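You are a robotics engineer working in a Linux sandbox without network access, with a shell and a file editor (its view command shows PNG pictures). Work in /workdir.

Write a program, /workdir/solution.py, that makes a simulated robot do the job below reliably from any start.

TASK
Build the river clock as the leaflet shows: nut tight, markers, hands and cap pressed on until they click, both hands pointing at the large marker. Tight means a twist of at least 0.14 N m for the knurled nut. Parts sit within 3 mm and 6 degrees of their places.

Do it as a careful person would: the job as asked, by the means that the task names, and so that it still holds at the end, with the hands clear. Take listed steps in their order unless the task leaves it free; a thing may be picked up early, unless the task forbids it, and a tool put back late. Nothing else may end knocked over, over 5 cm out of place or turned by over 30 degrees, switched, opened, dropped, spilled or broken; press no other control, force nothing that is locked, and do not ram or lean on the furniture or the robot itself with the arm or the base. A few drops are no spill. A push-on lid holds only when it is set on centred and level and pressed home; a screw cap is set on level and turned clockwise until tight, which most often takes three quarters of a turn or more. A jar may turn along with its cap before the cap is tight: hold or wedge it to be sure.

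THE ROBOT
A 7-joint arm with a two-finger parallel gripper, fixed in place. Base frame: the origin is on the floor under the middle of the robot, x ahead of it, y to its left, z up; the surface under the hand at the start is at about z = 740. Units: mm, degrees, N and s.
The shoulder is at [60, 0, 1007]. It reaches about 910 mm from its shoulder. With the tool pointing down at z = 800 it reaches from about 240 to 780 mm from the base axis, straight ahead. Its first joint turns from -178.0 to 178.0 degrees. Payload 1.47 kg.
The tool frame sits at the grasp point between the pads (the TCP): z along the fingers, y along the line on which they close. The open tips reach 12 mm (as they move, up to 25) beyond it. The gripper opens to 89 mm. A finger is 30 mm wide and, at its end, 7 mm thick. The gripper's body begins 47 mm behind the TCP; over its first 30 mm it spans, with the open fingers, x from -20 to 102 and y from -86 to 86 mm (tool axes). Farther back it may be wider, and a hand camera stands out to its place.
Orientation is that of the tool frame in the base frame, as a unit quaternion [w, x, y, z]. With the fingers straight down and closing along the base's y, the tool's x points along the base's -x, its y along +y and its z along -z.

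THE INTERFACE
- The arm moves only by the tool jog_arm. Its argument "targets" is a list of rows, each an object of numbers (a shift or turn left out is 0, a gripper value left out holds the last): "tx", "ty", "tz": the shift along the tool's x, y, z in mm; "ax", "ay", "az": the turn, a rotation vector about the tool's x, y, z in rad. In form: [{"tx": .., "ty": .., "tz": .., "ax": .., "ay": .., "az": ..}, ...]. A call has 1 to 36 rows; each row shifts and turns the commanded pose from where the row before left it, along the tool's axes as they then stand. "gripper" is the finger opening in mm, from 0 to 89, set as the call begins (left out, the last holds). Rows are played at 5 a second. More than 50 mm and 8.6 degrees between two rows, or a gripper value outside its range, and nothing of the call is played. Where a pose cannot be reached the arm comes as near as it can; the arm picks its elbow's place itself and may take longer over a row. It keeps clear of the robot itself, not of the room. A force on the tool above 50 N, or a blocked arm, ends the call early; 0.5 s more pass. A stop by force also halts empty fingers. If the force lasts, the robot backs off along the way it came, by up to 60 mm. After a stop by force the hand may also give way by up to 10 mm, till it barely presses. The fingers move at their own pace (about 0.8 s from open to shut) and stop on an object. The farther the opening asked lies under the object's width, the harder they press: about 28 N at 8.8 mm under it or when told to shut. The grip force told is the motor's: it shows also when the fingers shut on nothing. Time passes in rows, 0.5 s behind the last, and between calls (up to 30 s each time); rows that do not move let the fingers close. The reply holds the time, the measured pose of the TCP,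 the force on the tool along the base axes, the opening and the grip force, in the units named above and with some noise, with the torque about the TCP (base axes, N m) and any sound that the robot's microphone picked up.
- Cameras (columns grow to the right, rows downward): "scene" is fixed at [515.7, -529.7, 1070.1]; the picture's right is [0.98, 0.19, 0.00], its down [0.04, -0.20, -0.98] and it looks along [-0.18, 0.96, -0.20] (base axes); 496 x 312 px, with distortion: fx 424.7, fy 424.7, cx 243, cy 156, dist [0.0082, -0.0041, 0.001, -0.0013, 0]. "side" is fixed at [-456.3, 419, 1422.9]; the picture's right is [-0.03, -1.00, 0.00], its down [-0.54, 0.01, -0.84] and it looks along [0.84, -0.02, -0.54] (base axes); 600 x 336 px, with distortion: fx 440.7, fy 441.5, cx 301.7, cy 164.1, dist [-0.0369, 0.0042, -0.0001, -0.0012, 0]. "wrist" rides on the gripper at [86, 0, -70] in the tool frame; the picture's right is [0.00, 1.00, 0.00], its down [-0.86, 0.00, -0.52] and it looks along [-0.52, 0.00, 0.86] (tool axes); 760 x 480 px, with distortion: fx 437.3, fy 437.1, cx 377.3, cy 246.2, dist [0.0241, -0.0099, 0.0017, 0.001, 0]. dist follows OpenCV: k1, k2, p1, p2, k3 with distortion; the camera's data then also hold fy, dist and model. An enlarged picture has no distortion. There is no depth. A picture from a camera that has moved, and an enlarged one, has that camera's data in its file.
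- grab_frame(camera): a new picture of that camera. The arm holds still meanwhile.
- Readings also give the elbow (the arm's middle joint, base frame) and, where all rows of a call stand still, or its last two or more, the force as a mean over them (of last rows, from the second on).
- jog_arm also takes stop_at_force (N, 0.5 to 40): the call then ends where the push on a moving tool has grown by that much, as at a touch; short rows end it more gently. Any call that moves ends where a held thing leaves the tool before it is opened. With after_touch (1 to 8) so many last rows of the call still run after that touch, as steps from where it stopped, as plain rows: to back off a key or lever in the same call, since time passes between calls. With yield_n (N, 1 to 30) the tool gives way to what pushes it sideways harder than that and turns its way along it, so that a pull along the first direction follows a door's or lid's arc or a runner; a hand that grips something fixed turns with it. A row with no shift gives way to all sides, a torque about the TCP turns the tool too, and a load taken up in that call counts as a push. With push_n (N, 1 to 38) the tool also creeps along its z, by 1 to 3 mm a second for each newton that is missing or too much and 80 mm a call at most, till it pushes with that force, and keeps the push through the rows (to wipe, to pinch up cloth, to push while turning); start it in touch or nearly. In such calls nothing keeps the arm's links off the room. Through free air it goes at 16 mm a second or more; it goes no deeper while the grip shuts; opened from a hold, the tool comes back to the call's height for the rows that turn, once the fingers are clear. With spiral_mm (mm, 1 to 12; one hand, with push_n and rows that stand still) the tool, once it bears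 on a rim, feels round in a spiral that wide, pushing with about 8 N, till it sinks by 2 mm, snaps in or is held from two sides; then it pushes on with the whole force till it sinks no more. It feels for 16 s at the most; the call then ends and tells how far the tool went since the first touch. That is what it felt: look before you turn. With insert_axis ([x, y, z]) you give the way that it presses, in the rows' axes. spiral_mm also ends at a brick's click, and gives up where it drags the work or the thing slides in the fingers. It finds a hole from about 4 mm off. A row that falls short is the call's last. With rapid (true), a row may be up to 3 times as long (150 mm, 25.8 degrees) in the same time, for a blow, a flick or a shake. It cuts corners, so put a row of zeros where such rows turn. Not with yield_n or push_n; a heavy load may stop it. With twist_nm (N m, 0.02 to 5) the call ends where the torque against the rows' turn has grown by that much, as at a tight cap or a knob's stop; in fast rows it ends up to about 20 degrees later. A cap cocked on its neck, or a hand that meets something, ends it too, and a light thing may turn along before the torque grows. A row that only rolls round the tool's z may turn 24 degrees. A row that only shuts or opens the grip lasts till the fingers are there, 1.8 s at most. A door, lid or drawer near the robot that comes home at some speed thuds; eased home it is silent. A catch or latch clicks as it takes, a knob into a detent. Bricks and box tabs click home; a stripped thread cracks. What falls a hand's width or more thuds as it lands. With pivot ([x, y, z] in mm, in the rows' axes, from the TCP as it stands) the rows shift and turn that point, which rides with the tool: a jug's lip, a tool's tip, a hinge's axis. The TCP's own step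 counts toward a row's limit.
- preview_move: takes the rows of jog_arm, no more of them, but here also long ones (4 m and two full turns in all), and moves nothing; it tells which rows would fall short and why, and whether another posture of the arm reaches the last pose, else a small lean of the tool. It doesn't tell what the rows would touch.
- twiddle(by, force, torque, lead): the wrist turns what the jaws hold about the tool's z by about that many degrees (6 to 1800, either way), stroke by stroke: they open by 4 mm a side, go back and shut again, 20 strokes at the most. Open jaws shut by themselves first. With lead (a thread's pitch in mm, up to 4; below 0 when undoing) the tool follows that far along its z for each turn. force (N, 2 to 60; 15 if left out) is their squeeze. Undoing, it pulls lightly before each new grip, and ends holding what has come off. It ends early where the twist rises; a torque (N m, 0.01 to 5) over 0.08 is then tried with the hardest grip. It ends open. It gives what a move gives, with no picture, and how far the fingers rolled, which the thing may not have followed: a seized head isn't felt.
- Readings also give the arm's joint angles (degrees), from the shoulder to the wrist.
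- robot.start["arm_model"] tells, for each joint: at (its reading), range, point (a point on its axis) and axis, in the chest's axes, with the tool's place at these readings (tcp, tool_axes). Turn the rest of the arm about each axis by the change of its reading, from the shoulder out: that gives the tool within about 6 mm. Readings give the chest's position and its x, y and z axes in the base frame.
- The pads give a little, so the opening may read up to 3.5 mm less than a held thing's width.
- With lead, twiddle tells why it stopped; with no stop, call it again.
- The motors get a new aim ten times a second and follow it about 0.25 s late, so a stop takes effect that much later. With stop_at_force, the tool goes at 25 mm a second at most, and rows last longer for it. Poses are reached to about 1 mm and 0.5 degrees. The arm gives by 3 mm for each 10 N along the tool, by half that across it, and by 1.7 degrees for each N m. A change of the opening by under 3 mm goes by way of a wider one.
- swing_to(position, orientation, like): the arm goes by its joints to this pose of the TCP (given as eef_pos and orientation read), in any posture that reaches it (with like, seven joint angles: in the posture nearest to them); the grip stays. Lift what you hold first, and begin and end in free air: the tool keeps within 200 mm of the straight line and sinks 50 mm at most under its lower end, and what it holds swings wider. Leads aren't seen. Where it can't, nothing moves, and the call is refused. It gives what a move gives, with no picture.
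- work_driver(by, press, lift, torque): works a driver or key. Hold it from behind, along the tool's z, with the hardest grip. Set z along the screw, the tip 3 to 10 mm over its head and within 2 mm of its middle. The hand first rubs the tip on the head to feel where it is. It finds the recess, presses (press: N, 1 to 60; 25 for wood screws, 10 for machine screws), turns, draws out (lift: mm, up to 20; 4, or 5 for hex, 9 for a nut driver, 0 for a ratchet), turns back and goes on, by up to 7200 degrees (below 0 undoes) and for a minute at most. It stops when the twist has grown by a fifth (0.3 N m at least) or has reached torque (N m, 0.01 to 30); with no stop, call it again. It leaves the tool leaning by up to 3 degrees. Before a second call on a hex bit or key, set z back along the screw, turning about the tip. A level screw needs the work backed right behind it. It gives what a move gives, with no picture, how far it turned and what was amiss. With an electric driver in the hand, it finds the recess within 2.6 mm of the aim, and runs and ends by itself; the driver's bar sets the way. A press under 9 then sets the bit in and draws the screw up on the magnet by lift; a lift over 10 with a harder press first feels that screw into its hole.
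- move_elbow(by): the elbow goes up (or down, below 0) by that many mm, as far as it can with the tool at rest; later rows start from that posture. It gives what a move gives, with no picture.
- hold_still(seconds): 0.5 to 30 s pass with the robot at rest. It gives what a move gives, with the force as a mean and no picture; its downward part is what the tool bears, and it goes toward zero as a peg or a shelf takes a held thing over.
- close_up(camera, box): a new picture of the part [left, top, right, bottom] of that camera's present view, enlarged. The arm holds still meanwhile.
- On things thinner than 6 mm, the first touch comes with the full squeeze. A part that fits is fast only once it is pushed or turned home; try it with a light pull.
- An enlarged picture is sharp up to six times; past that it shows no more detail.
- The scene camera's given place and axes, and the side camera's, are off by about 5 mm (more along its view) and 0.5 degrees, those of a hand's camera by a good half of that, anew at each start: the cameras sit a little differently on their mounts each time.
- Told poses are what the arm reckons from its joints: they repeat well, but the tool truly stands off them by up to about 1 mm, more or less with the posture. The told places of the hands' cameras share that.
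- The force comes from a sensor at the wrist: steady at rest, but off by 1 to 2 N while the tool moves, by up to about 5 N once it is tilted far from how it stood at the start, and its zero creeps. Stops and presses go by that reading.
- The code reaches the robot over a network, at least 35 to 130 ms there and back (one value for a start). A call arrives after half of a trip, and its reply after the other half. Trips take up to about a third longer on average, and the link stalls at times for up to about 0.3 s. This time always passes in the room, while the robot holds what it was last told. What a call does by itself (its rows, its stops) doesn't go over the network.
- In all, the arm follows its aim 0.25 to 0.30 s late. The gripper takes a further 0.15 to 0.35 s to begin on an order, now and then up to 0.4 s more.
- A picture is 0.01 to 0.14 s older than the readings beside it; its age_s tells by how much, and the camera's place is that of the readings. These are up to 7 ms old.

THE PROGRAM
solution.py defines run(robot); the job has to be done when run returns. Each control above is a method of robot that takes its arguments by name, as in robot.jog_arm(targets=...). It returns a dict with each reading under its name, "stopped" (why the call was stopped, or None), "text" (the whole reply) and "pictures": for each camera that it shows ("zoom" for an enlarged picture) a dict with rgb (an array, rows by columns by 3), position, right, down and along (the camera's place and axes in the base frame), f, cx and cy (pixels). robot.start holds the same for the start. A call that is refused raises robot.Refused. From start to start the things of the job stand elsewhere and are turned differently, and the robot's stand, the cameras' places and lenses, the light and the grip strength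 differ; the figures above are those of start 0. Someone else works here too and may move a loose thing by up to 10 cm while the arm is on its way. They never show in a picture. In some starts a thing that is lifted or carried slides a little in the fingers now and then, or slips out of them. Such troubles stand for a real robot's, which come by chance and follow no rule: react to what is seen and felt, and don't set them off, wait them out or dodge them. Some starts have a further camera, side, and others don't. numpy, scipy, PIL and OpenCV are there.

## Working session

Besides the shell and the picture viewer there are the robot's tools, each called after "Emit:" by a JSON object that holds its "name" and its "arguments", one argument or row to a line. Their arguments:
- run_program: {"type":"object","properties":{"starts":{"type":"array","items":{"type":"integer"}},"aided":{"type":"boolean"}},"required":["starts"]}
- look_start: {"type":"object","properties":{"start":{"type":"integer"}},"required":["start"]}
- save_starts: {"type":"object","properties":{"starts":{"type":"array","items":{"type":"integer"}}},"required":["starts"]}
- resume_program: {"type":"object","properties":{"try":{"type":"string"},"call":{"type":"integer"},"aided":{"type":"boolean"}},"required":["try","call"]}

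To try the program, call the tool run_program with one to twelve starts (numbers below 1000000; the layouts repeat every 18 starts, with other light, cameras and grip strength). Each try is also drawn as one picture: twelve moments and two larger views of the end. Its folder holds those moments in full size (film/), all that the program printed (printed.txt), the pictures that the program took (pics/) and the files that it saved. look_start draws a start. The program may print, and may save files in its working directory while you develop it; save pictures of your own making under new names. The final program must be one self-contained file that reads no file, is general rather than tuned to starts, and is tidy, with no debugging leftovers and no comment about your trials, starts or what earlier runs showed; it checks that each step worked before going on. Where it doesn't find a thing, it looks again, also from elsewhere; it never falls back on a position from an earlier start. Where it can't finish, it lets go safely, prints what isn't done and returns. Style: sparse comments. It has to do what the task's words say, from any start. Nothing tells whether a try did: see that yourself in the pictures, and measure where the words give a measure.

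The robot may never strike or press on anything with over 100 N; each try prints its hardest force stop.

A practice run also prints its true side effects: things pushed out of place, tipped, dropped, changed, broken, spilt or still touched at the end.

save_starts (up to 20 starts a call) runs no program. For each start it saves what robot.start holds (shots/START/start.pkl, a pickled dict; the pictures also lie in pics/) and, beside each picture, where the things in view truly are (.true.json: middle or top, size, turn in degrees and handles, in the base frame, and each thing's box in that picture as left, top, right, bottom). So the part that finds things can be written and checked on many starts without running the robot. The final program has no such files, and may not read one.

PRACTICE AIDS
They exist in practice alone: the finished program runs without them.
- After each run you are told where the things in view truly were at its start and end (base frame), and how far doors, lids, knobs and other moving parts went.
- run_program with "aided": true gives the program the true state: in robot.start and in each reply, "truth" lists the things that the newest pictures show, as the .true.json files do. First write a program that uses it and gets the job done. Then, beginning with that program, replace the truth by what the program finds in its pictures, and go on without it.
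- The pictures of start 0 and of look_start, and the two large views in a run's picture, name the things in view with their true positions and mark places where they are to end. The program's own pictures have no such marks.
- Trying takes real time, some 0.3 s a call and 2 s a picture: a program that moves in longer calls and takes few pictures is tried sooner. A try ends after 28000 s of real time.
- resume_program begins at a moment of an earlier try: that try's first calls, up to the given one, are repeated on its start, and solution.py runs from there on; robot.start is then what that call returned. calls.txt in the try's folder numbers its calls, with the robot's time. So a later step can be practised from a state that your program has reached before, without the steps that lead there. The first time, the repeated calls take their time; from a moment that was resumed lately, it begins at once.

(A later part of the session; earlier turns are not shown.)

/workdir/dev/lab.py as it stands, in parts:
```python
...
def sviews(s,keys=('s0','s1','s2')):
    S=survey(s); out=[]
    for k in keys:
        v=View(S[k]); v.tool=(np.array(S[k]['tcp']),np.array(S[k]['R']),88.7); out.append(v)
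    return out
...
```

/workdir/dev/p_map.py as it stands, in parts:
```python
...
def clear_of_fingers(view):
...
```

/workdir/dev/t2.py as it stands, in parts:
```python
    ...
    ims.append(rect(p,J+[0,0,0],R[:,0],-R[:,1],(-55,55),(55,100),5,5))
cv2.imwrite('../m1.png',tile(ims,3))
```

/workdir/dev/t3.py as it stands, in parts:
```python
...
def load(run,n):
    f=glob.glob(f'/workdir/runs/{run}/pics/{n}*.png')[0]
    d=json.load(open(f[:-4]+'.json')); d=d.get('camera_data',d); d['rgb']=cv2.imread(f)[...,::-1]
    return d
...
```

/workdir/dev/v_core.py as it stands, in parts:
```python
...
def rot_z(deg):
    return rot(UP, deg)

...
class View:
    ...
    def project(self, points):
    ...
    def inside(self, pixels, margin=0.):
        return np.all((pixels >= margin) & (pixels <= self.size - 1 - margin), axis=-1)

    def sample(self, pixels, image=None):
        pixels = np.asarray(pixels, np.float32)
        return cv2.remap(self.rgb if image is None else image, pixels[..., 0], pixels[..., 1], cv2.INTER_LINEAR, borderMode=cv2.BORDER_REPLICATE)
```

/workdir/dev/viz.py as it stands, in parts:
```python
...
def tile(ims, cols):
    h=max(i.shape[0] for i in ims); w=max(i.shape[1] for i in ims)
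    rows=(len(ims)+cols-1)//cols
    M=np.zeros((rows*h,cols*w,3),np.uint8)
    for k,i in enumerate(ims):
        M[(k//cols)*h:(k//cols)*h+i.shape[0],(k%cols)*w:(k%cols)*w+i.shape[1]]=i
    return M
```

```bash
cd /workdir/dev; cat v_core.py p_edge.py p_dbg.py
```

```text
import math

import cv2
import numpy as np
from scipy import ndimage
from scipy.optimize import least_squares
from scipy.spatial.transform import Rotation

UP = np.array([0., 0., 1.])
TABLE = 740.

def rot(axis, deg):
    return Rotation.from_rotvec(np.asarray(axis, float) * math.radians(deg)).as_matrix()

def rot_z(deg):
    return rot(UP, deg)

def heading(deg):
    return np.array([math.cos(math.radians(deg)), math.sin(math.radians(deg)), 0.])

def bearing(v):
    return math.degrees(math.atan2(v[1], v[0]))

def wrap(deg, period=360.):
    return (deg + period / 2) % period - period / 2

def unit(v):
    return v / np.linalg.norm(v, axis=-1, keepdims=True)

class View:
    def __init__(self, pic, mount=np.zeros(6)):
        self.rgb = np.ascontiguousarray(pic['rgb'], np.float32)
        self.told = (np.array(pic['position'], float),
                     Rotation.from_matrix(np.array([pic['right'], pic['down'], pic['along']], float).T).as_matrix())
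        self.f = np.array([pic['f'], pic.get('fy', pic['f'])], float)
        self.c = np.array([pic['cx'], pic['cy']], float)
        self.dist = np.array(pic.get('dist', [0] * 5), float)
        self.size = np.array(self.rgb.shape[1::-1])
        self.toned = None
        self.correct(mount)

    def tone(self):
        if self.toned is None:
            self.toned = cv2.GaussianBlur(np.log(self.rgb + 20), (0, 0), .8)
        return self.toned

    def correct(self, mount):
        pos, axes = self.told
        self.pos = pos + axes @ mount[:3]
        self.axes = axes @ Rotation.from_rotvec(np.radians(mount[3:])).as_matrix()

    def project(self, points):
        q = (np.asarray(points) - self.pos) @ self.axes
        depth = np.maximum(q[..., 2], 1.)
        x, y = np.clip(q[..., 0] / depth, -1.6, 1.6), np.clip(q[..., 1] / depth, -1.6, 1.6)
        k1, k2, p1, p2, k3 = self.dist
        r2 = x * x + y * y
        gain = 1 + r2 * (k1 + r2 * (k2 + r2 * k3))
        return self.c + self.f * np.stack([x * gain + 2 * p1 * x * y + p2 * (r2 + 2 * x * x),
                                           y * gain + 2 * p2 * x * y + p1 * (r2 + 2 * y * y)], -1)

    def on_plane(self, pixels, z):
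        n = ((np.asarray(pixels, float) - self.c) / self.f).reshape(-1, 1, 2)
        n = cv2.undistortPoints(n, np.eye(3), self.dist).reshape(-1, 2)
        rays = np.c_[n, np.ones(len(n))] @ self.axes.T
        return (self.pos + rays * (z - self.pos[2]) / rays[:, 2:]).reshape(np.shape(pixels)[:-1] + (3,))

    def scale(self, point):
        return self.f[0] / max((point - self.pos) @ self.axes[:, 2], 1.)

    def inside(self, pixels, margin=0.):
        return np.all((pixels >= margin) & (pixels <= self.size - 1 - margin), axis=-1)

    def sample(self, pixels, image=None):
        pixels = np.asarray(pixels, np.float32)
        return cv2.remap(self.rgb if image is None else image, pixels[..., 0], pixels[..., 1], cv2.INTER_LINEAR, borderMode=cv2.BORDER_REPLICATE)


def line(a, b, n):
    a, b = np.array(a, float), np.array(b, float)
    return np.hstack([a + (b - a) * ((np.arange(n) + .5) / n)[:, None], np.tile(unit(b - a), (n, 1))])


def outline(corners, z, spacing):
    pairs = zip(corners, corners[1:] + corners[:1])
    return np.vstack([line((*a, z), (*b, z), max(2, int(math.dist(a, b) / spacing))) for a, b in pairs])


def ring(radius, z, n, centre=(0., 0.)):
    a = np.arange(n) * 2 * np.pi / n
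    c, s = np.cos(a), np.sin(a)
    return np.stack([centre[0] + radius * c, centre[1] + radius * s, np.full(n, float(z)), -s, c, 0 * a], 1)


def placed(edges, pos, axes):
    return np.hstack([edges[:, :3] @ axes.T + pos, edges[:, 3:] @ axes.T])


def find_edges(view, edges, reach, bright_inside=False):
    """For each model point: the picture's edge across it, the normal there and the edge's strength."""
    pixels = view.project(edges[:, :3])
    along = view.project(edges[:, :3] + .2 * edges[:, 3:]) - pixels + 1e-9
    normals = unit(along[:, ::-1] * [1, -1])
    span = max(reach * view.scale(edges[:, :3].mean(0)), 1.5)
    steps = np.arange(-math.ceil(2 * span) - 4, math.ceil(2 * span) + 5) / 2
    strip = view.sample(pixels[:, None] + steps[:, None] * normals[:, None], view.tone())
    slope = ndimage.gaussian_filter1d(strip, 1.5, axis=1, order=1)
    strength = np.maximum(slope.sum(2), 0) if bright_inside else np.linalg.norm(slope, axis=2)
    peak = (strength >= np.roll(strength, 1, 1)) & (strength > np.roll(strength, -1, 1)) & (np.abs(steps) <= span)
    best = np.clip(np.argmax(peak * np.sqrt(strength) * np.exp(-(steps / span) ** 2), 1), 1, len(steps) - 2)
    rows = np.arange(len(edges))
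    low, top, high = (strength[rows, best + k] for k in (-1, 0, 1))
    offset = steps[best] + .25 * np.clip((high - low) / np.maximum(2 * top - low - high, 1e-9), -1, 1)
    return pixels + offset[:, None] * normals, normals, top * peak[rows, best] * view.inside(pixels, 3)


def fit_edges(views, model, frame, start, reaches, spread, bright_inside=False):
    """Fit frame(x) so that model(view, pos, axes) lies on the pictures' edges; gives x and the share that does."""
    x = start = np.array(start, float)
    for reach in reaches:
        marks = []
        for view in views:
            edges = model(view, *frame(x))
            found, normals, strength = find_edges(view, placed(edges, *frame(x)), reach, bright_inside)
            weight = np.sqrt(np.minimum(strength / (np.percentile(strength, 60) + 1e-6), 1))
            marks.append((view, edges[:, :3], found, normals / view.scale(frame(x)[0]), weight, strength))

        def misfit(y):
            pos, axes = frame(y)
            return np.concatenate([((v.project(p @ axes.T + pos) - f) * n).sum(1) * w for v, p, f, n, w, _ in marks]
                                  + [(y - start) / spread * .3])

        x = least_squares(misfit, x, loss='cauchy', f_scale=reach / 4, max_nfev=12).x
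    strength = np.concatenate([m[5] for m in marks])
    grain = np.concatenate([np.full(len(m[5]), max(.3, .7 / m[0].scale(frame(x)[0]))) for m in marks])
    return x, float(np.mean((np.abs(misfit(x)[:len(grain)]) < grain) & (strength > .006)))


def level_frame(x):
    return np.array(x[:3]), rot_z(x[3])


def turned(sections, bore=0., spacing=.7):
    """Edge model of a turned part made of (radius, bottom, top) cylinders, without the edges that it hides itself."""
    def model(view, pos, axes):
        eye = axes.T @ (view.pos - pos)
        edges = [ring(bore, sections[-1][2], int(7 * bore / spacing))] if bore else []
        for radius, low, high in sections:
            edges += [ring(radius, z, max(10, int(6 * radius / spacing))) for z in (low, high)]
            if math.hypot(*eye[:2]) > 2 * radius:
                for side in (-1, 1):
                    foot = radius * heading(bearing(eye) + side * math.degrees(math.acos(radius / math.hypot(*eye[:2]))))
                    edges.append(line(foot + low * UP, foot + high * UP, max(2, int((high - low) / spacing))))
        edges = np.vstack(edges)
        points = edges[:, :3]
        rays = eye - points
        rays[:, 2] += 1e-6
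        nearest = -(points[:, :2] * rays[:, :2]).sum(1) / ((rays[:, :2] ** 2).sum(1) + 1e-9)
        seen = np.ones(len(edges), bool)
        for radius, low, high in sections:
            ends = np.sort([(z - points[:, 2]) / rays[:, 2] for z in (low + .05, high - .05)], axis=0).clip(0, 1)
            closest = points + np.clip(nearest, *ends)[:, None] * rays
            seen &= (ends[1] <= ends[0]) | (np.hypot(*closest[:, :2].T) > radius - .01)
        return edges[seen]
    return model
import builtins, pickle, sys
_log = open('log.txt', 'w')
_STD = ('time','eef_pos','orientation','wrist_force','torque','grip_width','grip_force','joint angles','elbow','chest position','chest axes','mean force',"joints allow a turn about the tool's z of")
np.set_printoptions(precision=2, suppress=True, linewidth=200)
def log(*a):
    builtins.print(*a, file=_log); _log.flush()
def trace(a):
    r = a.reply
    fr = sys._getframe(2); names = []
    while fr and len(names) < 4 and fr.f_code.co_name not in ('run', '<module>'):
        if fr.f_code.co_name not in ('jog',): names.append(fr.f_code.co_name)
        fr = fr.f_back
    d = (a.pos - a.aim[0]).round(1) if hasattr(a, 'aim') else ''
    f = lambda v, n=1: ','.join('%.*f' % (n, x) for x in v)
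    log(' %.0f' % r['time'], '<'.join(names[:2]), f(a.pos), 'd', f(d), 'F', f(a.force), 'T', f(a.torque, 2), 'w', r['grip_width'], round(r['grip_force']), *(['j', f(a.joints, 0)] if JOINTS else []), *[short(l) for l in r['text'].split('\n') if l.split(':')[0] not in _STD])
def short(l):
    return l.replace('the force on the tool changed by as much as was asked', 'TOUCH').replace("; the commanded pose now lies on the row's line, as far along as the tool got", '')
JOINTS = False
KEEP = {}
def keep(name, view, **more):
    KEEP[name] = dict(pic=dict(rgb=view.rgb.astype(np.uint8), position=view.told[0], right=view.told[1][:, 0], down=view.told[1][:, 1], along=view.told[1][:, 2], f=view.f[0], fy=view.f[1], cx=view.c[0], cy=view.c[1], dist=view.dist), **more)
    pickle.dump(KEEP, open('keep.pkl', 'wb'))
def true(robot, name):
    t = robot.start['truth'] + robot.grab_frame(camera='scene').get('truth', [])
    return [x for x in t if x['name'] == name]
def spy(robot, P, half, cam='scene'):
    v = View(robot.start['pictures'][cam]) if cam in robot.start['pictures'] else View(robot.grab_frame(camera=cam)['pictures'][cam])
    u = v.project(np.array(P, float)); h = half * v.scale(np.array(P, float)); w = h * v.size[0] / v.size[1]
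    return View(robot.close_up(camera=cam, box=[int(max(0, u[0] - w)), int(max(0, u[1] - h)), int(min(v.size[0], u[0] + w)), int(min(v.size[1], u[1] + h))])['pictures']['zoom'])
```

```bash
cd /workdir/dev; cat p_arm.py p_map.py p_cal0.py
```

```text
def upright(yaw, lean=0.):
    """Tool pointing down with its camera toward yaw; lean swings the fingers toward that side."""
    return rot_z(yaw) @ np.diag([1., -1., -1.]) @ rot([0, 1, 0], lean)


def sideways(yaw, dip, side):
    """Tool pointing along yaw, dipped, closing up and down; camera on its left (side 1) or right."""
    z = heading(yaw) * math.cos(math.radians(dip)) - UP * math.sin(math.radians(dip))
    x = side * heading(yaw + 90)
    return np.array([x, np.cross(z, x), z]).T


def tip_reach(width):
    return math.sqrt(55. ** 2 - (width / 2 - 9) ** 2) - 30.


class Kinematics:
    def __init__(self, start):
        model = start['arm_model']
        chest, origin = np.array(start['chest axes'], float).T, np.array(start['chest position'], float)
        self.zero, self.limits = np.array(model['at'], float), np.array(model['range'], float)
        self.points = np.array(model['point']) @ chest.T + origin
        self.axes = unit(np.array(model['axis']) @ chest.T)
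        self.tcp = chest @ model['tcp'] + origin
        self.tool = Rotation.from_matrix(chest @ np.array(model['tool_axes']).T).as_matrix()
        self.cross = [np.cross(np.eye(3), a) for a in self.axes]
        self.shoulder = self.points[1]

    def forward(self, joints):
        turn, shift, points, axes = np.eye(3), np.zeros(3), np.zeros((7, 3)), np.zeros((7, 3))
        for i, a in enumerate(np.radians(joints - self.zero)):
            points[i], axes[i], k = turn @ self.points[i] + shift, turn @ self.axes[i], self.cross[i]
            turn = turn @ (np.eye(3) + math.sin(a) * k + (1 - math.cos(a)) * k @ k)
            shift = points[i] - turn @ self.points[i]
        return turn @ self.tcp + shift, turn @ self.tool, points, axes

    def solve(self, pos, axes, seed):
        """Joint angles near the seed with the elbow up, or None."""
        joints = np.array(seed, float)
        for step in range(45):
            p, r, points, directions = self.forward(joints)
            error = np.r_[(pos - p) / 300, Rotation.from_matrix(axes @ r.T).as_rotvec()]
            if step > 8 and np.abs(error).max() < 1e-3:
                return joints
            jac = np.vstack([np.cross(directions, p - points).T / 300, directions.T])
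            inverse = jac.T @ np.linalg.inv(jac @ jac.T + 1e-4 * np.eye(6))
            change = inverse @ error
            if step < 12:
                change -= (np.eye(7) - inverse @ jac)[2] * math.radians(joints[2]) * .7
            change *= min(1., .4 / max(np.abs(change).max(), 1e-9))
            joints = np.clip(joints + np.degrees(change), self.limits[:, 0] + 6, self.limits[:, 1] - 6)
        return None

    def azimuth(self, pos):
        return bearing(pos - self.shoulder)

    def posture(self, pos, axes):
        azimuth = self.azimuth(pos - 200 * axes[:, 2])
        if axes[2, 2] < -.62:
            return self.solve(pos, axes, [azimuth, 10, 0, 100, 0, 60, wrap(azimuth - bearing(axes[:, 0]))])
        across = wrap(bearing(axes[:, 2]) - azimuth)
        side = np.sign(np.cross(axes[:, 2], axes[:, 0])[2])
        return self.solve(pos, axes, [azimuth, 30, 0, 130, math.copysign(180 - abs(across), across), 75, 80 * side])


class Arm:
    def __init__(self, robot):
        self.robot, self.kin = robot, Kinematics(robot.start)
        self.mount = np.zeros(6)
        self.heard = ''
        self.read(robot.start)
        self.aim = self.pos, self.axes
        self.lens = self.look()
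        self.lens_place = self.axes.T @ (self.lens.pos - self.pos), self.axes.T @ self.lens.axes

    def read(self, reply):
        w, x, y, z = reply['orientation']
        self.pos, self.axes = np.array(reply['eef_pos'], float), Rotation.from_quat([x, y, z, w]).as_matrix()
        self.force = np.array(reply.get('mean force', reply['wrist_force']), float)
        self.torque = np.array(reply['torque'], float)
        self.width, self.joints = reply['grip_width'], np.array(reply['joint angles'], float)
        self.reply = reply
        trace(self)

    def jog(self, poses, step=40., turn=8., rest=0, **options):
        """Straight lines through the poses; False if the arm stopped or fell short."""
        rows, (p, r) = [], self.aim
        for pos, axes in poses:
            spin = Rotation.from_matrix(r.T @ axes).as_rotvec()
            n = max(1, math.ceil(max(np.linalg.norm(pos - p) / step, np.degrees(np.linalg.norm(spin)) / turn)))
            for _ in range(n):
                rows.append(dict(zip(('tx', 'ty', 'tz', 'ax', 'ay', 'az'), map(float, np.r_[r.T @ (pos - p), spin] / n))))
                r = r @ Rotation.from_rotvec(spin / n).as_matrix()
            p = pos
        rows += [{'tx': 0.}] * rest
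        self.aim = np.array(p, float), r
        for first in range(0, len(rows), 36):
            self.read(self.robot.jog_arm(targets=rows[first:first + 36], **options))
            if self.reply['stopped'] or 'out of reach' in self.reply['text']:
                self.aim = self.pos, self.axes
                return False
        return True

    def move(self, pos, axes=None, **options):
        return self.jog([(np.array(pos, float), self.aim[1] if axes is None else axes)], **options)

    def shift(self, offset, **options):
        return self.move(self.aim[0] + offset, **options)

    def settle(self, pos, axes=None, **options):
        """Move in free air and take out what the arm is left off by."""
        axes = self.aim[1] if axes is None else axes
        if not self.move(pos, axes, rest=2, **options):
            return False
        for _ in range(3):
            askew = np.degrees(Rotation.from_matrix(self.axes @ axes.T).magnitude())
            if np.linalg.norm(self.pos - pos) < .2 and askew < .25:
                break
            self.aim = self.pos, self.axes
            self.move(pos, axes, rest=2)
        return True

    def grip(self, width, rest=1):
        self.jog([], rest=rest, gripper=float(np.clip(width, 0, 89)))
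        return self.width

    def swing(self, pos, axes):
        joints = self.kin.posture(pos, axes)
        if joints is None:
            return False
        x, y, z, w = Rotation.from_matrix(axes).as_quat()
        try:
            self.read(self.robot.swing_to(position=[float(v) for v in pos], orientation=[float(v) for v in (w, x, y, z)],
                                          like=[float(v) for v in joints]))
        except self.robot.Refused:
            return False
        self.aim = self.pos, self.axes
        return not self.reply['stopped']

    def look(self):
        return View(self.robot.grab_frame(camera='wrist')['pictures']['wrist'], self.mount)

    def close_up(self, point, half):
        """Enlarged picture that holds a ball of that radius round the point."""
        lens = self.lens
        lens.told = self.pos + self.axes @ self.lens_place[0], self.axes @ self.lens_place[1]
        lens.correct(self.mount)
        span = np.minimum(np.array([lens.size[0] / lens.size[1], 1.]) * half * lens.scale(point), lens.size / 2)
        centre = np.clip(lens.project(point), span, lens.size - span)
        box = [int(round(v)) for v in np.r_[centre - span, centre + span]]
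        return View(self.robot.close_up(camera='wrist', box=box)['pictures']['zoom'], self.mount)


def ramp(values, low, high):
    return np.clip((values - low) / (high - low), 0, 1)


def bench_colour(view):
    """Logarithm of the commonest warm colour in the picture."""
    logs = np.log(cv2.GaussianBlur(view.rgb, (0, 0), 1.5)[::4, ::4].reshape(-1, 3) + 4)
    logs = logs[logs[:, 0] - logs[:, 2] >= min(.35, np.percentile(logs[:, 0] - logs[:, 2], 90))]
    colour = np.median(logs, 0)
    for _ in range(4):
        off = logs - colour
        off = np.abs(off - .7 * off.mean(1, keepdims=True)).max(1)
        colour = np.median(logs[off <= max(.09, off.min())], 0)
    return colour


def tints(view, colour, blur=.8):
    """Brightness, green over red and blue over green, all against the bench."""
    logs = np.log(cv2.GaussianBlur(view.rgb, (0, 0), blur) + 4) - colour.astype(np.float32)
    return np.dstack([logs.mean(2), logs[..., 1] - logs[..., 0], logs[..., 2] - logs[..., 1]])


def clear_of_fingers(view):
    mask = np.ones(view.rgb.shape[:2], np.uint8)
    pos, axes, width = view.tool
    tip = tip_reach(width)
    for side in (-1, 1):
        corners = [(x, side * (width / 2 + y), tip + z) for x in (-17, 17) for y, z in ((-2, 2), (9, 2), (17, -9), (-2, -60), (45, -60))]
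        cv2.fillConvexPoly(mask, cv2.convexHull(view.project(pos + np.array(corners) @ axes.T).astype(np.int32)), 0)
    return cv2.erode(mask, np.ones((9, 9), np.uint8))


def bench(t):
    return ramp(np.hypot(t[..., 1], .6 * t[..., 2]), .08, .04)


def pale(t):
    return ramp(t[..., 1], .025, .06) * ramp(t[..., 2], .3, .2) * ramp(t[..., 0], -.05, .15)


def grey(t):
    return ramp(t[..., 1], .1, .18) * ramp(t[..., 2], .1, .22) * ramp(t[..., 2], .75, .55)


def red(t):
    return ramp(t[..., 1], -.18, -.3)


def blue(t):
    return ramp(t[..., 2], .45, .65) * ramp(t[..., 1], .35, .55)


def white(t):
    return grey(t) * ramp(t[..., 0], 0., .25)


def brass(t):
    return ramp(t[..., 2], -.1, -.3)


def box(x0, x1, y0, y1):
    return lambda x, y: (x >= x0) & (x <= x1) & (y >= y0) & (y <= y1)


def band(inner, outer, cx=0., cy=0.):
    return lambda x, y: (np.hypot(x - cx, y - cy) >= inner) & (np.hypot(x - cx, y - cy) <= outer)


def rim(x0, x1, y0, y1, gap, width):
    return lambda x, y: (box(x0 - gap - width, x1 + gap + width, y0 - gap - width, y1 + gap + width)(x, y)
                         & ~box(x0 - gap, x1 + gap, y0 - gap, y1 + gap)(x, y))


class Survey:
    """Pictures of the bench, laid onto level planes to search them for shapes."""

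    def __init__(self, views, colour=None):
        self.views = views
        self.colours = [bench_colour(v) for v in views] if colour is None else [colour] * len(views)
        self.tints = [tints(v, c) for v, c in zip(views, self.colours)]
        self.clear = [clear_of_fingers(v).astype(np.float32) for v in views]

    def grid(self, centre, half, step, z):
        x, y = np.meshgrid(np.arange(-half, half + step / 2, step), np.arange(-half, half + step / 2, step))
        return np.dstack([x + centre[0], y + centre[1], np.full_like(x, z)])

    def layers(self, points):
        for view, tint, clear in zip(self.views, self.tints, self.clear):
            pixels = view.project(points)
            yield view.sample(pixels, tint), (view.sample(pixels, clear) > .99) & view.inside(pixels, 1)

    def share(self, kinds, points):
        layers = list(self.layers(points))
        count = np.maximum(sum(seen.astype(np.float32) for _, seen in layers), 1)
        return [(sum(kind(t) * seen for t, seen in layers) / count).astype(np.float32) for kind in kinds]

    def match(self, pattern, size, points, yaws, allowed=True):
        """Best place for a pattern of (colour kind, region, weight): score, position and yaw."""
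        step = points[0, 1, 0] - points[0, 0, 0]
        shares = self.share([kind for kind, _, _ in pattern], points)
        reach = np.arange(-round(size / step), round(size / step) + 1) * step
        x, y = np.meshgrid(reach, reach)
        best = -np.inf, None, None
        for yaw in yaws:
            c, s, _ = heading(yaw)
            score = 0
            for share, (_, region, weight) in zip(shares, pattern):
                kernel = region(c * x + s * y, c * y - s * x).astype(np.float32)
                score = score + cv2.filter2D(share, -1, kernel * weight / max(kernel.sum(), 1), borderType=cv2.BORDER_CONSTANT)
            score = np.where(allowed, score, -1)
            at = np.unravel_index(np.argmax(score), score.shape)
            if score[at] > best[0]:
                best = float(score[at]), points[at], float(yaw)
        return best

    def find(self, pattern, size, z, step, period=360, centre=(450., 350.), half=660., allowed=None):
        points = self.grid(centre, half, step, z)
        turn = min(period, math.degrees(1.5 * step / size))
        _, pos, yaw = self.match(pattern, size, points, np.arange(0, period, turn), True if allowed is None else allowed(points))
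        points = self.grid(pos, size + 3 * step, step / 3, z)
        return self.match(pattern, size, points, yaw + turn * np.linspace(-1, 1, 9), np.linalg.norm(points - pos, axis=2) < 2.5 * step)


def river(x, y):
    return (np.hypot(x, y) < 82) & (np.abs(y - 22 * np.sin(np.clip(x, -75, 75) / 38)) < 13)


JIG = [(red, box(-38, 38, -88, -75), .4), (pale, box(-98, 98, -70, 98), .4), (bench, rim(-100, 100, -95, 100, 2, 10), .2)]
FACE = [(blue, river, .5), (lambda t: ramp(t[..., 1], -.01, -.04), lambda x, y: (np.hypot(x, y) < 82) & (y > -72) & (np.abs(y) > 42), .3),
        (lambda t: bench(t) + pale(t), lambda x, y: (np.hypot(x, y) < 96) & ((np.hypot(x, y) > 87) | (y < -76)), .2)]
BLOCK = [(pale, box(-99, 99, -21, 21), .5), (bench, rim(-100, 100, -22, 22, 2, 8), .5)]
CASE = [(lambda t: grey(t) * ramp(t[..., 0], .25, .05), box(-27, 27, -27, 27), .6), (lambda t: 1 - grey(t), rim(-28, 28, -28, 28, 1, 7), .2),
        (lambda t: bench(t) + pale(t), rim(-28, 28, -28, 28, 8, 8), .2)]
LEAFLET = [(white, box(-208, 208, 1, 9), .45), (bench, box(-208, 208, -11, -2), .25),
           (bench, lambda x, y: box(213, 250, -4, 5)(np.abs(x), y), .15), (white, lambda x, y: box(170, 208, 1, 9)(np.abs(x), y), .15)]
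DOTS=np.array([62*heading(a) for a in (30,60,120,150,210,240,300,330)])
def spot(v,P):
    g=np.arange(-5,5.01,.25); X,Y=np.meshgrid(g,g)
    for it in range(3):
        uv=v.project(P+np.stack([X,Y,0*X],-1))
        if not v.inside(uv).all(): return None
        im=v.sample(uv)[...,0]
        r=np.hypot(X,Y)
        if it==0:
            b=cv2.GaussianBlur(im,(0,0),6); i=np.unravel_index(np.argmax(b),b.shape); P=P+[X[i],Y[i],0]; continue
        hi=np.median(im[r<1.3]); lo=np.median(im[(r>3.7)&(r<5)])
        if hi<1.25*lo or hi<60: return None
        w=np.clip(((im-lo)/(hi-lo)-.3)/.4,0,1)*(r<4)
        P=P+[(w*X).sum()/w.sum(),(w*Y).sum()/w.sum(),0]
    if not 14<w.sum()/16<27: return None
    return v.project(P)
def calibrate0(arm):
    f = true(arm.robot, 'clock face')[0]
    c = np.array(f['centre'])-5.5*heading(f['yaw']+90)+[0,0,7]
    az = arm.kin.azimuth(c); obs = []
    for dy, h in ((-130, 130), (0, 100), (130, 130)):
        R = upright(az + dy); p = c + [0, 0, h] - R @ [86 - (h + 70) * .55, 0, 0]
        arm.swing(p, R); arm.move(p, R, rest=2)
        v = arm.look(); M=c+DOTS@rot_z(f['yaw']).T
        o=[(i,spot(v,P)) for i,P in enumerate(M)]; o=[x for x in o if x[1] is not None]
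        obs.append((v,[x[0] for x in o],np.array([x[1] for x in o])))
    def res(x):
        out=[]
        for v,i,uv in obs:
            v.correct(x[:6]); out.append((v.project(x[6:9]+DOTS[i]@rot_z(x[9]).T)-uv).ravel())
        return np.concatenate(out+[x[:3]/30,x[3:6]/3,[x[8]-778]])
    r=least_squares(res,np.r_[np.zeros(6),c,f['yaw']],loss='soft_l1',f_scale=.3)
    arm.mount = r.x[:6]; log('cal', r.x, np.sqrt(np.mean(r.fun**2)))
    return r.x[6:9], r.x[9]
```

```bash
cd /workdir/dev; cat x_common.py x_face.py e7.py e8.py
```

```text
def view_pose(target, yaw, h):
    R = upright(yaw)
    return np.array(target, float) + [0, 0, h] - R @ [86 - (h + 70) * .55, 0, 0], R
def goto(arm, pos, yaw, safe=None, rest=2, **o):
    """upright travel, turning the way joint 7 allows"""
    pos = np.array(pos, float); p0, R0 = arm.aim
    z = max(p0[2], pos[2], safe or 0)
    y0 = bearing(R0[:, 0]); a0 = arm.kin.azimuth(p0); a1 = arm.kin.azimuth(pos)
    turn = a1 - a0 + wrap(yaw - a1) - wrap(y0 - a0)
    A, B = np.r_[p0[:2], z], np.r_[pos[:2], z]
    n = max(1, math.ceil(abs(turn) / 8), math.ceil(np.linalg.norm(B - A) / 40))
    poses = ([(A, R0)] if z > p0[2] + .1 else []) + [(A + (B - A) * k / n, upright(y0 + turn * k / n)) for k in range(1, n + 1)]
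    if z > pos[2] + .1: poses.append((pos, upright(yaw)))
    return arm.jog(poses, turn=8.5, step=45, rest=rest, **o)
BOARD = outline([(-100, -94.6), (100, -94.6), (100, 100.4), (-100, 100.4)], 0, 6)
def near_yaw(yaw, period, to):
    return to + wrap(yaw - to, period)
def now(robot, name):
    t = [x for x in robot.grab_frame(camera='wrist').get('truth', []) + robot.grab_frame(camera='scene').get('truth', []) if x['name'] == name]
    return sorted(set((tuple(x['centre']), x['yaw'], x['tilt'], tuple(x['foot_top_z'])) for x in t))
SHAFT = turned([(5, 33, 43.5), (3, 45, 54), (2, 54, 63), (1.1, 63, 68)], spacing=.4)
MODELS = dict(washer=turned([(12.5, 0, 2)], 5.5), nut=turned([(11, 0, 9)], 5), small=turned([(3.8, 0, 7), (6, 7, 17)]), large=turned([(5.8, 0, 7), (8, 7, 17)]), cap=turned([(6, 0, 9.5)]),
              hour=turned([(8, 0, 8)], 3.2), minute=turned([(7, 0, 8)], 2.2))
def measure(arm, model, P, yaw, half, mid, name, turns=(70, 0), h=75, zs=.3, **o):
    vs = []; P = np.array(P, float)
    for dy in turns:
        goto(arm, P + [0, 0, h + mid], yaw + dy, **o); vs.append(arm.close_up(P + [0, 0, mid], half)); keep(name + str(dy), vs[-1], mount=arm.mount)
    x, q = fit_edges(vs, model, level_frame, [*P, 0], (2.5, 1.2, .6, .4), np.array([5, 5, zs, .01]))
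    log('measured', name, x[:3], round(q, 2)); KEEP[name + '0']['x'] = x; keep(name + '0', vs[-1], mount=arm.mount, x=x)
    return x[:3]
def take(arm, P, yaw, width, tip, rise=60, dz=1., squeeze=0.):
    """P = foot of part; tip = height of finger tips over the foot"""
    arm.move(P + [0, 0, tip + tip_reach(width) + dz], upright(yaw), step=25, rest=2, stop_at_force=8.)
    arm.grip(squeeze); off = arm.axes.T @ (P - arm.pos); log('off', off); off[1] = 0
    arm.shift([0, 0, rise], rest=1)
    return off
def fit_face(arm, c, fyaw, yaws, h=110):
    obs = []
    for y in yaws:
        p, R = view_pose(c, y, h); goto(arm, p, y, gripper=89.); v = arm.look()
        o = [(i, spot(v, P)) for i, P in enumerate(c + DOTS @ rot_z(fyaw).T)]; o = [x for x in o if x[1] is not None]
        obs.append((v, [x[0] for x in o], np.array([x[1] for x in o])))
        r = least_squares(lambda x: np.concatenate([(v.project(x[:3] + DOTS[i] @ rot_z(x[3]).T) - uv).ravel() for v, i, uv in obs[-1:]]), np.r_[c, fyaw], loss='soft_l1', f_scale=.3)
        log('face', y, len(o), r.x, np.sqrt(np.mean(r.fun ** 2)))
    r = least_squares(lambda x: np.concatenate([(v.project(x[:3] + DOTS[i] @ rot_z(x[3]).T) - uv).ravel() for v, i, uv in obs]), np.r_[c, fyaw], loss='soft_l1', f_scale=.3)
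    return r.x[:3], r.x[3]
def true_face(robot):
    c, yaw, tilt, z = now(robot, 'clock face')[0]
    return np.array(c) - 5.5 * heading(yaw + 90), yaw, tilt, z
def pinch_pose(edge, axes_face, az, dip, width, side, depth, gap=0.):
    """Tool pose whose lower pad lies `gap` under the face's lower edge point, `depth` from its tip."""
    R = axes_face @ sideways(az + 180, dip, side)
    up = R[:, 1] * np.sign(R[2, 1])
    return edge + up * (width / 2 - gap) + R[:, 2] * (depth - tip_reach(width)), R
def pick_face(arm, c, fyaw, az, side, depth=21., dz=1., drift=1.):
    F = rot_z(fyaw); base = np.r_[c[:2], 764. + dz]
    r = min(85., 74. / math.cos(math.radians(az - 270)))
    axis = heading(fyaw - 12); pivot = base + 60 * heading(fyaw + 78)
    def pose(tilt, dip, w, gap=0.):
        T = rot(axis, -tilt)
        return pinch_pose(pivot + T @ (base + F @ heading(az) * (r - drift * tilt) - pivot), T @ F, az, dip - tilt, w, side, depth, gap)
    p, R = pose(0, 32, 36, 2.)
    back = heading(fyaw + az) * 40
    arm.grip(36)
    log('swing', arm.swing(p + back + [0, 0, 130], R))
    arm.move(p + back + [0, 0, 25], R, rest=1)
    arm.move(p + back, R, rest=2, stop_at_force=6.)
    arm.move(p, R, rest=2, stop_at_force=6.)
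    arm.jog([pose(0, 32, 36)] + [pose(t, 32 - 2 * t, 36) for t in (2, 4, 6, 8)], rest=1, turn=5)
    arm.grip(22)
    arm.jog([pose(12, 14.5, 22)], rest=1, turn=5)
    arm.grip(0, rest=3)
    T = rot(axis, -14); centre = pivot + T @ (base - F @ heading(az) * drift * 12 - pivot)
    hold = arm.axes.T @ (centre - arm.pos)
    arm.shift([0, 0, 20], step=8)
    arm.move(np.r_[arm.aim[0][:2], 850], sideways(fyaw + az + 180, 0, side), step=10, turn=3, rest=3)
    t = true_face(arm.robot)
    log('hold', hold, 'true', arm.axes.T @ (t[0] - arm.pos), t[1] - fyaw, t[2:])
    return hold
def run(robot):
    arm = Arm(robot); arm.mount = np.array([-0.6738, -1.5214, 1.0824, 0.2219, 0.4065, -0.2575])
    J, jyaw = np.array([377.8, 492.5, 752]), -44.7
    az, side = 262, 1
    R = sideways(jyaw + az + 180, 0, side); P = np.array([314.5, 445.1, 801.])
    arm.move(P + [0, 0, 12], R)
    edge = P + R[:, 2] * 5 - [0, 0, 7]
    def pose(z, dip, w, back=0):
        return pinch_pose(np.r_[edge[:2], z] - R[:, 2] * back, rot_z(jyaw), az, dip, w, side, 20.)
    arm.jog([pose(803, 0, 14), pose(800, 7, 14)], rest=1, stop_at_force=5., turn=2)
    log(now(robot, 'clock face')); keep('a', spy(robot, J + [-30, -30, 35], 70))
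    arm.grip(21)
    log(now(robot, 'clock face'), now(robot, 'clock movement')); keep('b', spy(robot, J + [-30, -30, 35], 70))
    arm.jog([pose(793, 10, 21, 12)], rest=1, stop_at_force=5.)
    log(now(robot, 'clock face'), now(robot, 'clock movement')); keep('c', spy(robot, J + [-30, -30, 35], 70))
    arm.jog([pose(791, 12, 21, 22)], rest=1, stop_at_force=5.)
    log(now(robot, 'clock face'), now(robot, 'clock movement')); keep('d', spy(robot, J + [-30, -30, 35], 70))
    arm.jog([pose(797, 12, 21, 35), pose(880, 12, 21, 40)], rest=1)
    log(now(robot, 'clock face'), now(robot, 'clock movement')); keep('e', spy(robot, J + [-30, -30, 35], 70))
    az = arm.kin.azimuth(J)
    for k, dy in enumerate((0, 90, -90)):
        yaw = near_yaw(jyaw, 90, az) + dy
        p, R = view_pose(J + [0, 0, 32], yaw, 120)
        if k == 0: arm.swing(p, R)
        goto(arm, p, yaw, gripper=89.); keep('top%d' % k, arm.look(), mount=arm.mount)
def run(robot):
    arm = Arm(robot); arm.mount = np.array([-0.6738, -1.5214, 1.0824, 0.2219, 0.4065, -0.2575])
    J, jyaw = np.array([377.8, 492.5, 752]), -44.7
    yaw = jyaw + 90
    S = measure(arm, SHAFT, J, yaw, 24, 50, 'shaft', h=60, gripper=60.)
    W = measure(arm, MODELS['washer'], [609, 173, 766], 57, 22, 1, 'washer', turns=(-70, 0), safe=880, gripper=36.)
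    off = take(arm, W, 57, 25, -2)
    keep('wh', arm.close_up(arm.pos + arm.axes @ off, 20), mount=arm.mount, pos=arm.pos, axes=arm.axes)
    R = upright(yaw); T = S - R @ off
    goto(arm, T + [0, 0, 74], yaw, safe=880); keep('wo', arm.close_up(S + [0, 0, 62], 26), mount=arm.mount, pos=arm.pos, axes=arm.axes)
    arm.move(T + [0, 0, 30], step=5, rest=2, stop_at_force=3.)
    log('washer z', (arm.pos + arm.axes @ off)[2]); keep('wd', spy(robot, S + [0, 0, 40], 28))
    arm.grip(36); arm.shift([0, 0, 60]); log(now(robot, 'washer'))
    N = measure(arm, MODELS['nut'], [520, 394, 740], yaw, 20, 5, 'nut', turns=(-70, 0), safe=880, gripper=34.)
    off = take(arm, N, yaw, 22, 1.5)
    keep('nh', arm.close_up(arm.pos + arm.axes @ (off - [0, 0, 5]), 20), mount=arm.mount, pos=arm.pos, axes=arm.axes)
    T = S - R @ off
    goto(arm, T + [0, 0, 74], yaw, safe=880); keep('no', arm.close_up(S + [0, 0, 66], 26), mount=arm.mount, pos=arm.pos, axes=arm.axes)
    arm.move(T + [0, 0, 30], step=5, rest=2, stop_at_force=3.)
    log('nut z', (arm.pos + arm.axes @ off)[2], now(robot, 'knurled nut')); keep('nd', spy(robot, S + [0, 0, 40], 28))
    log('STATE', S, off)
```

```bash
cd /workdir/dev; cat e9.py; echo -----; cat e10.py; echo -----; cat e11.py; echo ----; cat lab.py data.py show.py viz.py t7.py; ls ../runs ../shots; ls ../shots/0 ../shots/0/*
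```

```text
JOINTS = True
def run(robot):
    arm = Arm(robot); arm.mount = np.array([-0.6738, -1.5214, 1.0824, 0.2219, 0.4065, -0.2575])
    S = np.array([377.8, 492.63, 751.61])
    arm.read(robot.twiddle(by=900, force=20, torque=.22, lead=1.)); log(arm.reply['text'][-300:], list(arm.reply)); arm.aim = arm.pos, arm.axes
    log(now(robot, 'knurled nut'), now(robot, 'clock movement'), now(robot, 'clock face'))
    keep('a', spy(robot, S + [0, 0, 40], 28))
    arm.grip(0); arm.jog([], rest=3)
    for k in range(4):
        arm.jog([(arm.aim[0], rot_z(-4) @ arm.aim[1])], turn=2, rest=3, twist_nm=.3); log(bearing(arm.axes[:, 0]))
    log(now(robot, 'knurled nut'), now(robot, 'clock movement'), now(robot, 'clock face'))
    arm.grip(34); arm.shift([0, 0, 70])
    log(now(robot, 'knurled nut'), now(robot, 'clock movement'), now(robot, 'clock face'))
-----
def run(robot):
    arm = Arm(robot); arm.mount = np.array([-0.6738, -1.5214, 1.0824, 0.2219, 0.4065, -0.2575])
    S = np.array([377.9, 492.6, 751.61]); yaw = 45.3
    arm.move([377.9, 492.6, 812.8], rest=2, step=25)
    arm.grip(0)
    for k in range(12):
        arm.jog([(arm.aim[0], rot_z(-8) @ arm.aim[1])], turn=4, rest=2); log(bearing(arm.axes[:, 0]))
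        if arm.torque[2] > .24: break
    log(now(robot, 'knurled nut'), now(robot, 'clock movement'), now(robot, 'clock face'))
    arm.grip(34); arm.shift([0, 0, 70])
    c, fyaw = fit_face(arm, np.array([378.5, 492.5, 784]), -47, (yaw + 90, yaw))
    R = upright(yaw)
    for kind, P, a, err, spiral in (('small', [341, 328, 740], 0, [0, 0], 0), ('small', [397, 321, 740], 180, [1.2, 1.2], 1), ('small', [421, 153, 740], 270, [.9, 0], 0), ('large', [436, 348, 740], 90, [0, 0], 1)):
        M = measure(arm, MODELS[kind], P, yaw, 20, 9, 'mk%d_' % a, turns=(-60, 0), safe=860, gripper=28., zs=.1)
        off = take(arm, M, yaw, 12, 9)
        T = c + 62 * heading(fyaw + a) - R @ off + R @ [*err, 0]
        goto(arm, T + [0, 0, 4], yaw, safe=860)
        keep('over%d' % a, arm.close_up(arm.pos + arm.axes @ off, 20), mount=arm.mount, pos=arm.pos, axes=arm.axes)
        if spiral:
            arm.jog([], rest=4, push_n=22., spiral_mm=3.)
        else:
            arm.move(T - [0, 0, 12], step=2, stop_at_force=3.); log('depth', (T - arm.pos)[2])
            arm.shift([0, 0, -12], step=1, stop_at_force=20.)
        log('depth', (T - arm.pos)[2], arm.reply.keys() - set(_STD), now(robot, kind + ' hour marker'))
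        arm.jog([], rest=2)
        arm.grip(26); arm.shift([0, 0, 60])
    log('STATE', c, fyaw)
-----
def run(robot):
    arm = Arm(robot); arm.mount = np.array([-0.6738, -1.5214, 1.0824, 0.2219, 0.4065, -0.2575])
    yaw = 43.5
    S = np.array([378.46, 492.04, 751.39])
    R = upright(yaw)
    for kind, name, M, a in (('hour', 'hour hand', [678.46, 352.33, 740.05], 149), ('minute', 'minute hand', [570.74, 319.96, 739.68], 44), ('cap', 'center cap', [541.21, 358.02, 740], 44)):
        M = np.array(M); goto(arm, M + [0, 0, 64], a, safe=860, gripper=28.)
        off = take(arm, M, a, 14, 1.5)
        T = S - R @ off
        goto(arm, T + [0, 0, 71], yaw, safe=860)
        arm.move(T + [0, 0, 40], step=4, stop_at_force=2.5); log('touch', (arm.pos - T)[2])
        for k in range(10):
            arm.shift([0, 0, -1], rest=2); log('height', (arm.pos - T)[2].round(1))
        log(now(robot, name))
        arm.aim = arm.pos, arm.aim[1]
        arm.shift([0, 0, 1], rest=3)
        if kind == 'minute':
            arm.jog([(arm.aim[0], rot_z(8) @ arm.aim[1])], turn=2, rest=2); log(now(robot, name), now(robot, 'clock movement'))
            arm.jog([(arm.aim[0], rot_z(-8) @ arm.aim[1])], turn=2, rest=2); log(now(robot, name), now(robot, 'clock movement'))
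            arm.shift([0, 0, 2], rest=3); log(now(robot, name), now(robot, 'clock movement'))
            arm.shift([0, 0, -2], rest=3)
        arm.grip(26); arm.shift([0, 0, 60])
        log(now(robot, name))
    for a, name in ((270, 'small hour marker'),):
        P = np.array([378, 493.4, 793.]) + 62 * heading(-45.8 + a)
        goto(arm, P + [0, 0, 32], yaw, safe=865, gripper=1.)
        arm.shift([0, 0, -20], step=1, stop_at_force=28.); arm.jog([], rest=2); arm.shift([0, 0, 30])
----
import time
for f in ('v_core.py','p_edge.py','p_arm.py','p_map.py'): exec(open('/workdir/dev/'+f).read())
from data import *
from viz import tile
np.set_printoptions(precision=1,suppress=True,linewidth=200)
def sviews(s,keys=('s0','s1','s2')):
    S=survey(s); out=[]
    for k in keys:
        v=View(S[k]); v.tool=(np.array(S[k]['tcp']),np.array(S[k]['R']),88.7); out.append(v)
    return out
def tr(s,name): return [t for t in truth(s) if t['name']==name]
import pickle,glob,json
def survey(s):
    f=glob.glob(f'/workdir/runs/00[78]_start{s}/e.pkl')[0]
    return pickle.load(open(f,'rb'))
def truth(s):
    d={}
    for f in glob.glob(f'/workdir/shots/{s}/pics/*.true.json'):
        for t in json.load(open(f))['things']: d[(t['name'],tuple(t['centre']))]=t
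    for v in survey(s).values():
        for t in v['truth']: d[(t['name'],tuple(t['centre']))]=t
    return list(d.values())
import sys,pickle,glob,cv2,numpy as np
from viz import tile
def show(names,cols=2,run=None,w=640,gamma=.7,out='/workdir/m1.png'):
    run=run or sorted(glob.glob('/workdir/runs/*'))[-1]
    K=pickle.load(open(run+'/keep.pkl','rb')) if glob.glob(run+'/keep.pkl') else {}
    ims=[]
    for n in names:
        im=K[n]['pic']['rgb'][...,::-1] if n in K else cv2.imread(sorted(glob.glob(run+'/pics/*%s*.png'%n))[-1])
        im=(255*(im/255.)**gamma).astype(np.uint8)
        im=cv2.resize(im,(w,int(w*im.shape[0]/im.shape[1])),interpolation=cv2.INTER_AREA)
        cv2.putText(im,n,(4,14),0,.5,(0,255,255),1); ims.append(im)
    cv2.imwrite(out,tile(ims,cols))
if __name__=='__main__':
    a=sys.argv[1:]; o={}
    while '=' in a[0]:
        k,v=a.pop(0).split('='); o[k]=v if k in('run','out') else eval(v)
    show(a,**o)
import numpy as np, cv2, pickle
def proj(p, P):
    P = np.asarray(P, float)
    A = np.array([p['right'], p['down'], p['along']], float)
    q = (P - np.array(p['position'])) @ A.T
    x, y = q[..., 0] / q[..., 2], q[..., 1] / q[..., 2]
    if p.get('dist') is not None:
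        k1, k2, p1, p2, k3 = p['dist']; r2 = x * x + y * y
        d = 1 + k1 * r2 + k2 * r2 * r2
        x, y = x * d + 2 * p1 * x * y + p2 * (r2 + 2 * x * x), y * d + p1 * (r2 + 2 * y * y) + 2 * p2 * x * y
    return np.stack([p['cx'] + p['f'] * x, p['cy'] + p.get('fy', p['f']) * y], -1)
def rect(p, o, ex, ey, xr, yr, s, grid=10, gain=1.0):
    xs = np.arange(xr[0], xr[1], 1 / s); ys = np.arange(yr[0], yr[1], 1 / s)
    X, Y = np.meshgrid(xs, ys)
    P = np.array(o) + X[..., None] * np.array(ex) + Y[..., None] * np.array(ey)
    uv = proj(p, P).astype(np.float32)
    im = cv2.remap(np.ascontiguousarray(p['rgb'][..., ::-1]), uv[..., 0], uv[..., 1], cv2.INTER_CUBIC)
    if gain != 1: im = (255 * (im / 255.) ** gain).astype(np.uint8)
    if grid:
        ov = im.copy()
        for x in range(int(np.ceil(xr[0] / grid)) * grid, xr[1], grid):
            u = int(round((x - xr[0]) * s)); cv2.line(ov, (u, 0), (u, im.shape[0]), (0, 255, 0), 1); cv2.putText(im, str(x), (u + 1, 10), 0, .35, (255, 255, 0), 1)
        for y in range(int(np.ceil(yr[0] / grid)) * grid, yr[1], grid):
            v = int(round((y - yr[0]) * s)); cv2.line(ov, (0, v), (im.shape[1], v), (0, 255, 0), 1); cv2.putText(im, str(y), (1, v - 2), 0, .35, (255, 255, 0), 1)
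        im = cv2.addWeighted(im, .75, ov, .25, 0)
    return im
def tile(ims, cols):
    h=max(i.shape[0] for i in ims); w=max(i.shape[1] for i in ims)
    rows=(len(ims)+cols-1)//cols
    M=np.zeros((rows*h,cols*w,3),np.uint8)
    for k,i in enumerate(ims):
        M[(k//cols)*h:(k//cols)*h+i.shape[0],(k%cols)*w:(k%cols)*w+i.shape[1]]=i
    return M
from lab import *
out={}
for s in range(18):
    t0=time.time(); M=Survey(sviews(s))
    j=M.find(JIG,150,756,6.); f=M.find(FACE,100,778,6.); b=M.find(BLOCK,115,757,5.,180); m=M.find(CASE,62,758,4.,90); l=M.find(LEAFLET,252,740,6.)
    def e(r,name,per=360,off=(0,0)):
        t=tr(s,name)
        if not t: return name[:4]+' none %.2f'%r[0]
        t=t[0]; d=rot_z(t['yaw']).T@(r[1]-t['centre'])
        return '%s %.2f (%.0f,%.0f,%.0f)'%(name[-4:],r[0],d[0]-off[0],d[1]-off[1],wrap(r[2]-t['yaw'],per))
    print(s,'jig %.2f'%j[0],j[1][:2].round(),round(wrap(j[2])),e(f,'clock face',360,(0,-5.5)),e(b,'drilled block',180),e(m,'clock movement',90),e(l,'leaflet',360,(0,-96)),'%.1fs'%(time.time()-t0))
    out[s]=j
pickle.dump(out,open('jigs.pkl','wb'))
P=[]
for s in range(18):
    j=out[s]
    for t in truth(s): P.append((t['name'],*(rot_z(j[2]).T@(np.array(t['centre'])-j[1]))[:2],wrap(t['yaw']-j[2]),np.hypot(t['centre'][0]-60,t['centre'][1])))
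for n in sorted(set(p[0] for p in P)):
    a=np.array([p[1:] for p in P if p[0]==n]); print(n,a.min(0).round(),a.max(0).round())
../runs:
002_start0
003_start0
004_start0
005_start0
006_start0
007_start0
007_start1
007_start2
007_start4
007_start7
007_start9
008_start10
008_start11
008_start12
008_start13
008_start14
008_start15
008_start16
008_start17
008_start3
008_start5
008_start6
008_start8
009_start0
010_start0
011_start0
012_start0
013_start0
014_start0
015_start0
016_start0
017_start0
018_start0
019_start0
020_start0
021_start0

../shots:
0
1
10
11
12
13
14
15
16
17
2
3
4
5
6
7
8
9
../shots/0/start.pkl

../shots/0:
pics
start.pkl

../shots/0/pics:
000_scene.json
000_scene.png
000_scene.true.json
000_side.json
000_side.png
000_side.true.json
000_wrist.json
000_wrist.png
000_wrist.true.json
```

View /workdir/start0/pics/000_wrist.png

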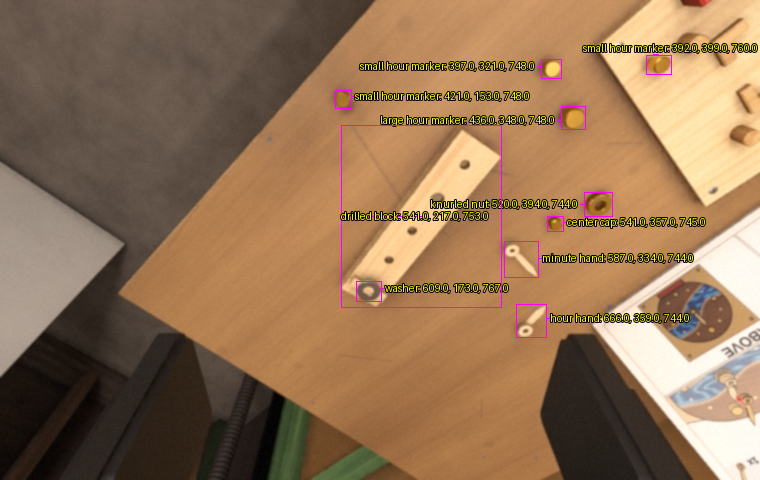

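View /workdir/start0/pics/000_side.png

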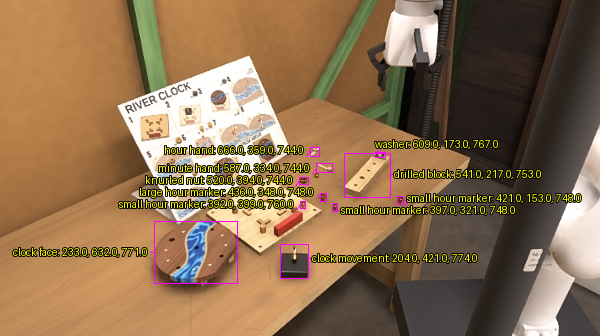

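```bash
cd /workdir/dev; cat > t8.py <<'EOF'
from lab import *
jigs=pickle.load(open('jigs.pkl','rb'))
ims=[]
for s in range(18):
    _,J,jy=jigs[s]
    X,Y=np.meshgrid(np.arange(-380,520,1.45),np.arange(260,-260,-1.45))
    P=np.dstack([X,Y,0*X])@rot_z(jy).T+[J[0],J[1],748]
    acc=np.zeros(X.shape+(3,)); best=np.full(X.shape,1e9)
    for v in sviews(s):
        uv=v.project(P); ok=v.inside(uv,1)&(v.sample(uv,clear_of_fingers(v).astype(np.float32))>.99)
        d=np.where(ok,np.linalg.norm(uv-v.c,axis=2),1e9); m=d<best
        acc[m]=v.sample(uv)[m]; best=np.minimum(best,d)
    im=(255*(acc/255)**.75).astype(np.uint8)[...,::-1].copy()
    cv2.putText(im,str(s),(5,20),0,.7,(0,255,255),2)
    ims.append(im)
cv2.imwrite('../m1.png',tile(ims[:9],3)); cv2.imwrite('../m2.png',tile(ims[9:],3))
EOF
python3 t8.py
```

```text
(no output)
```

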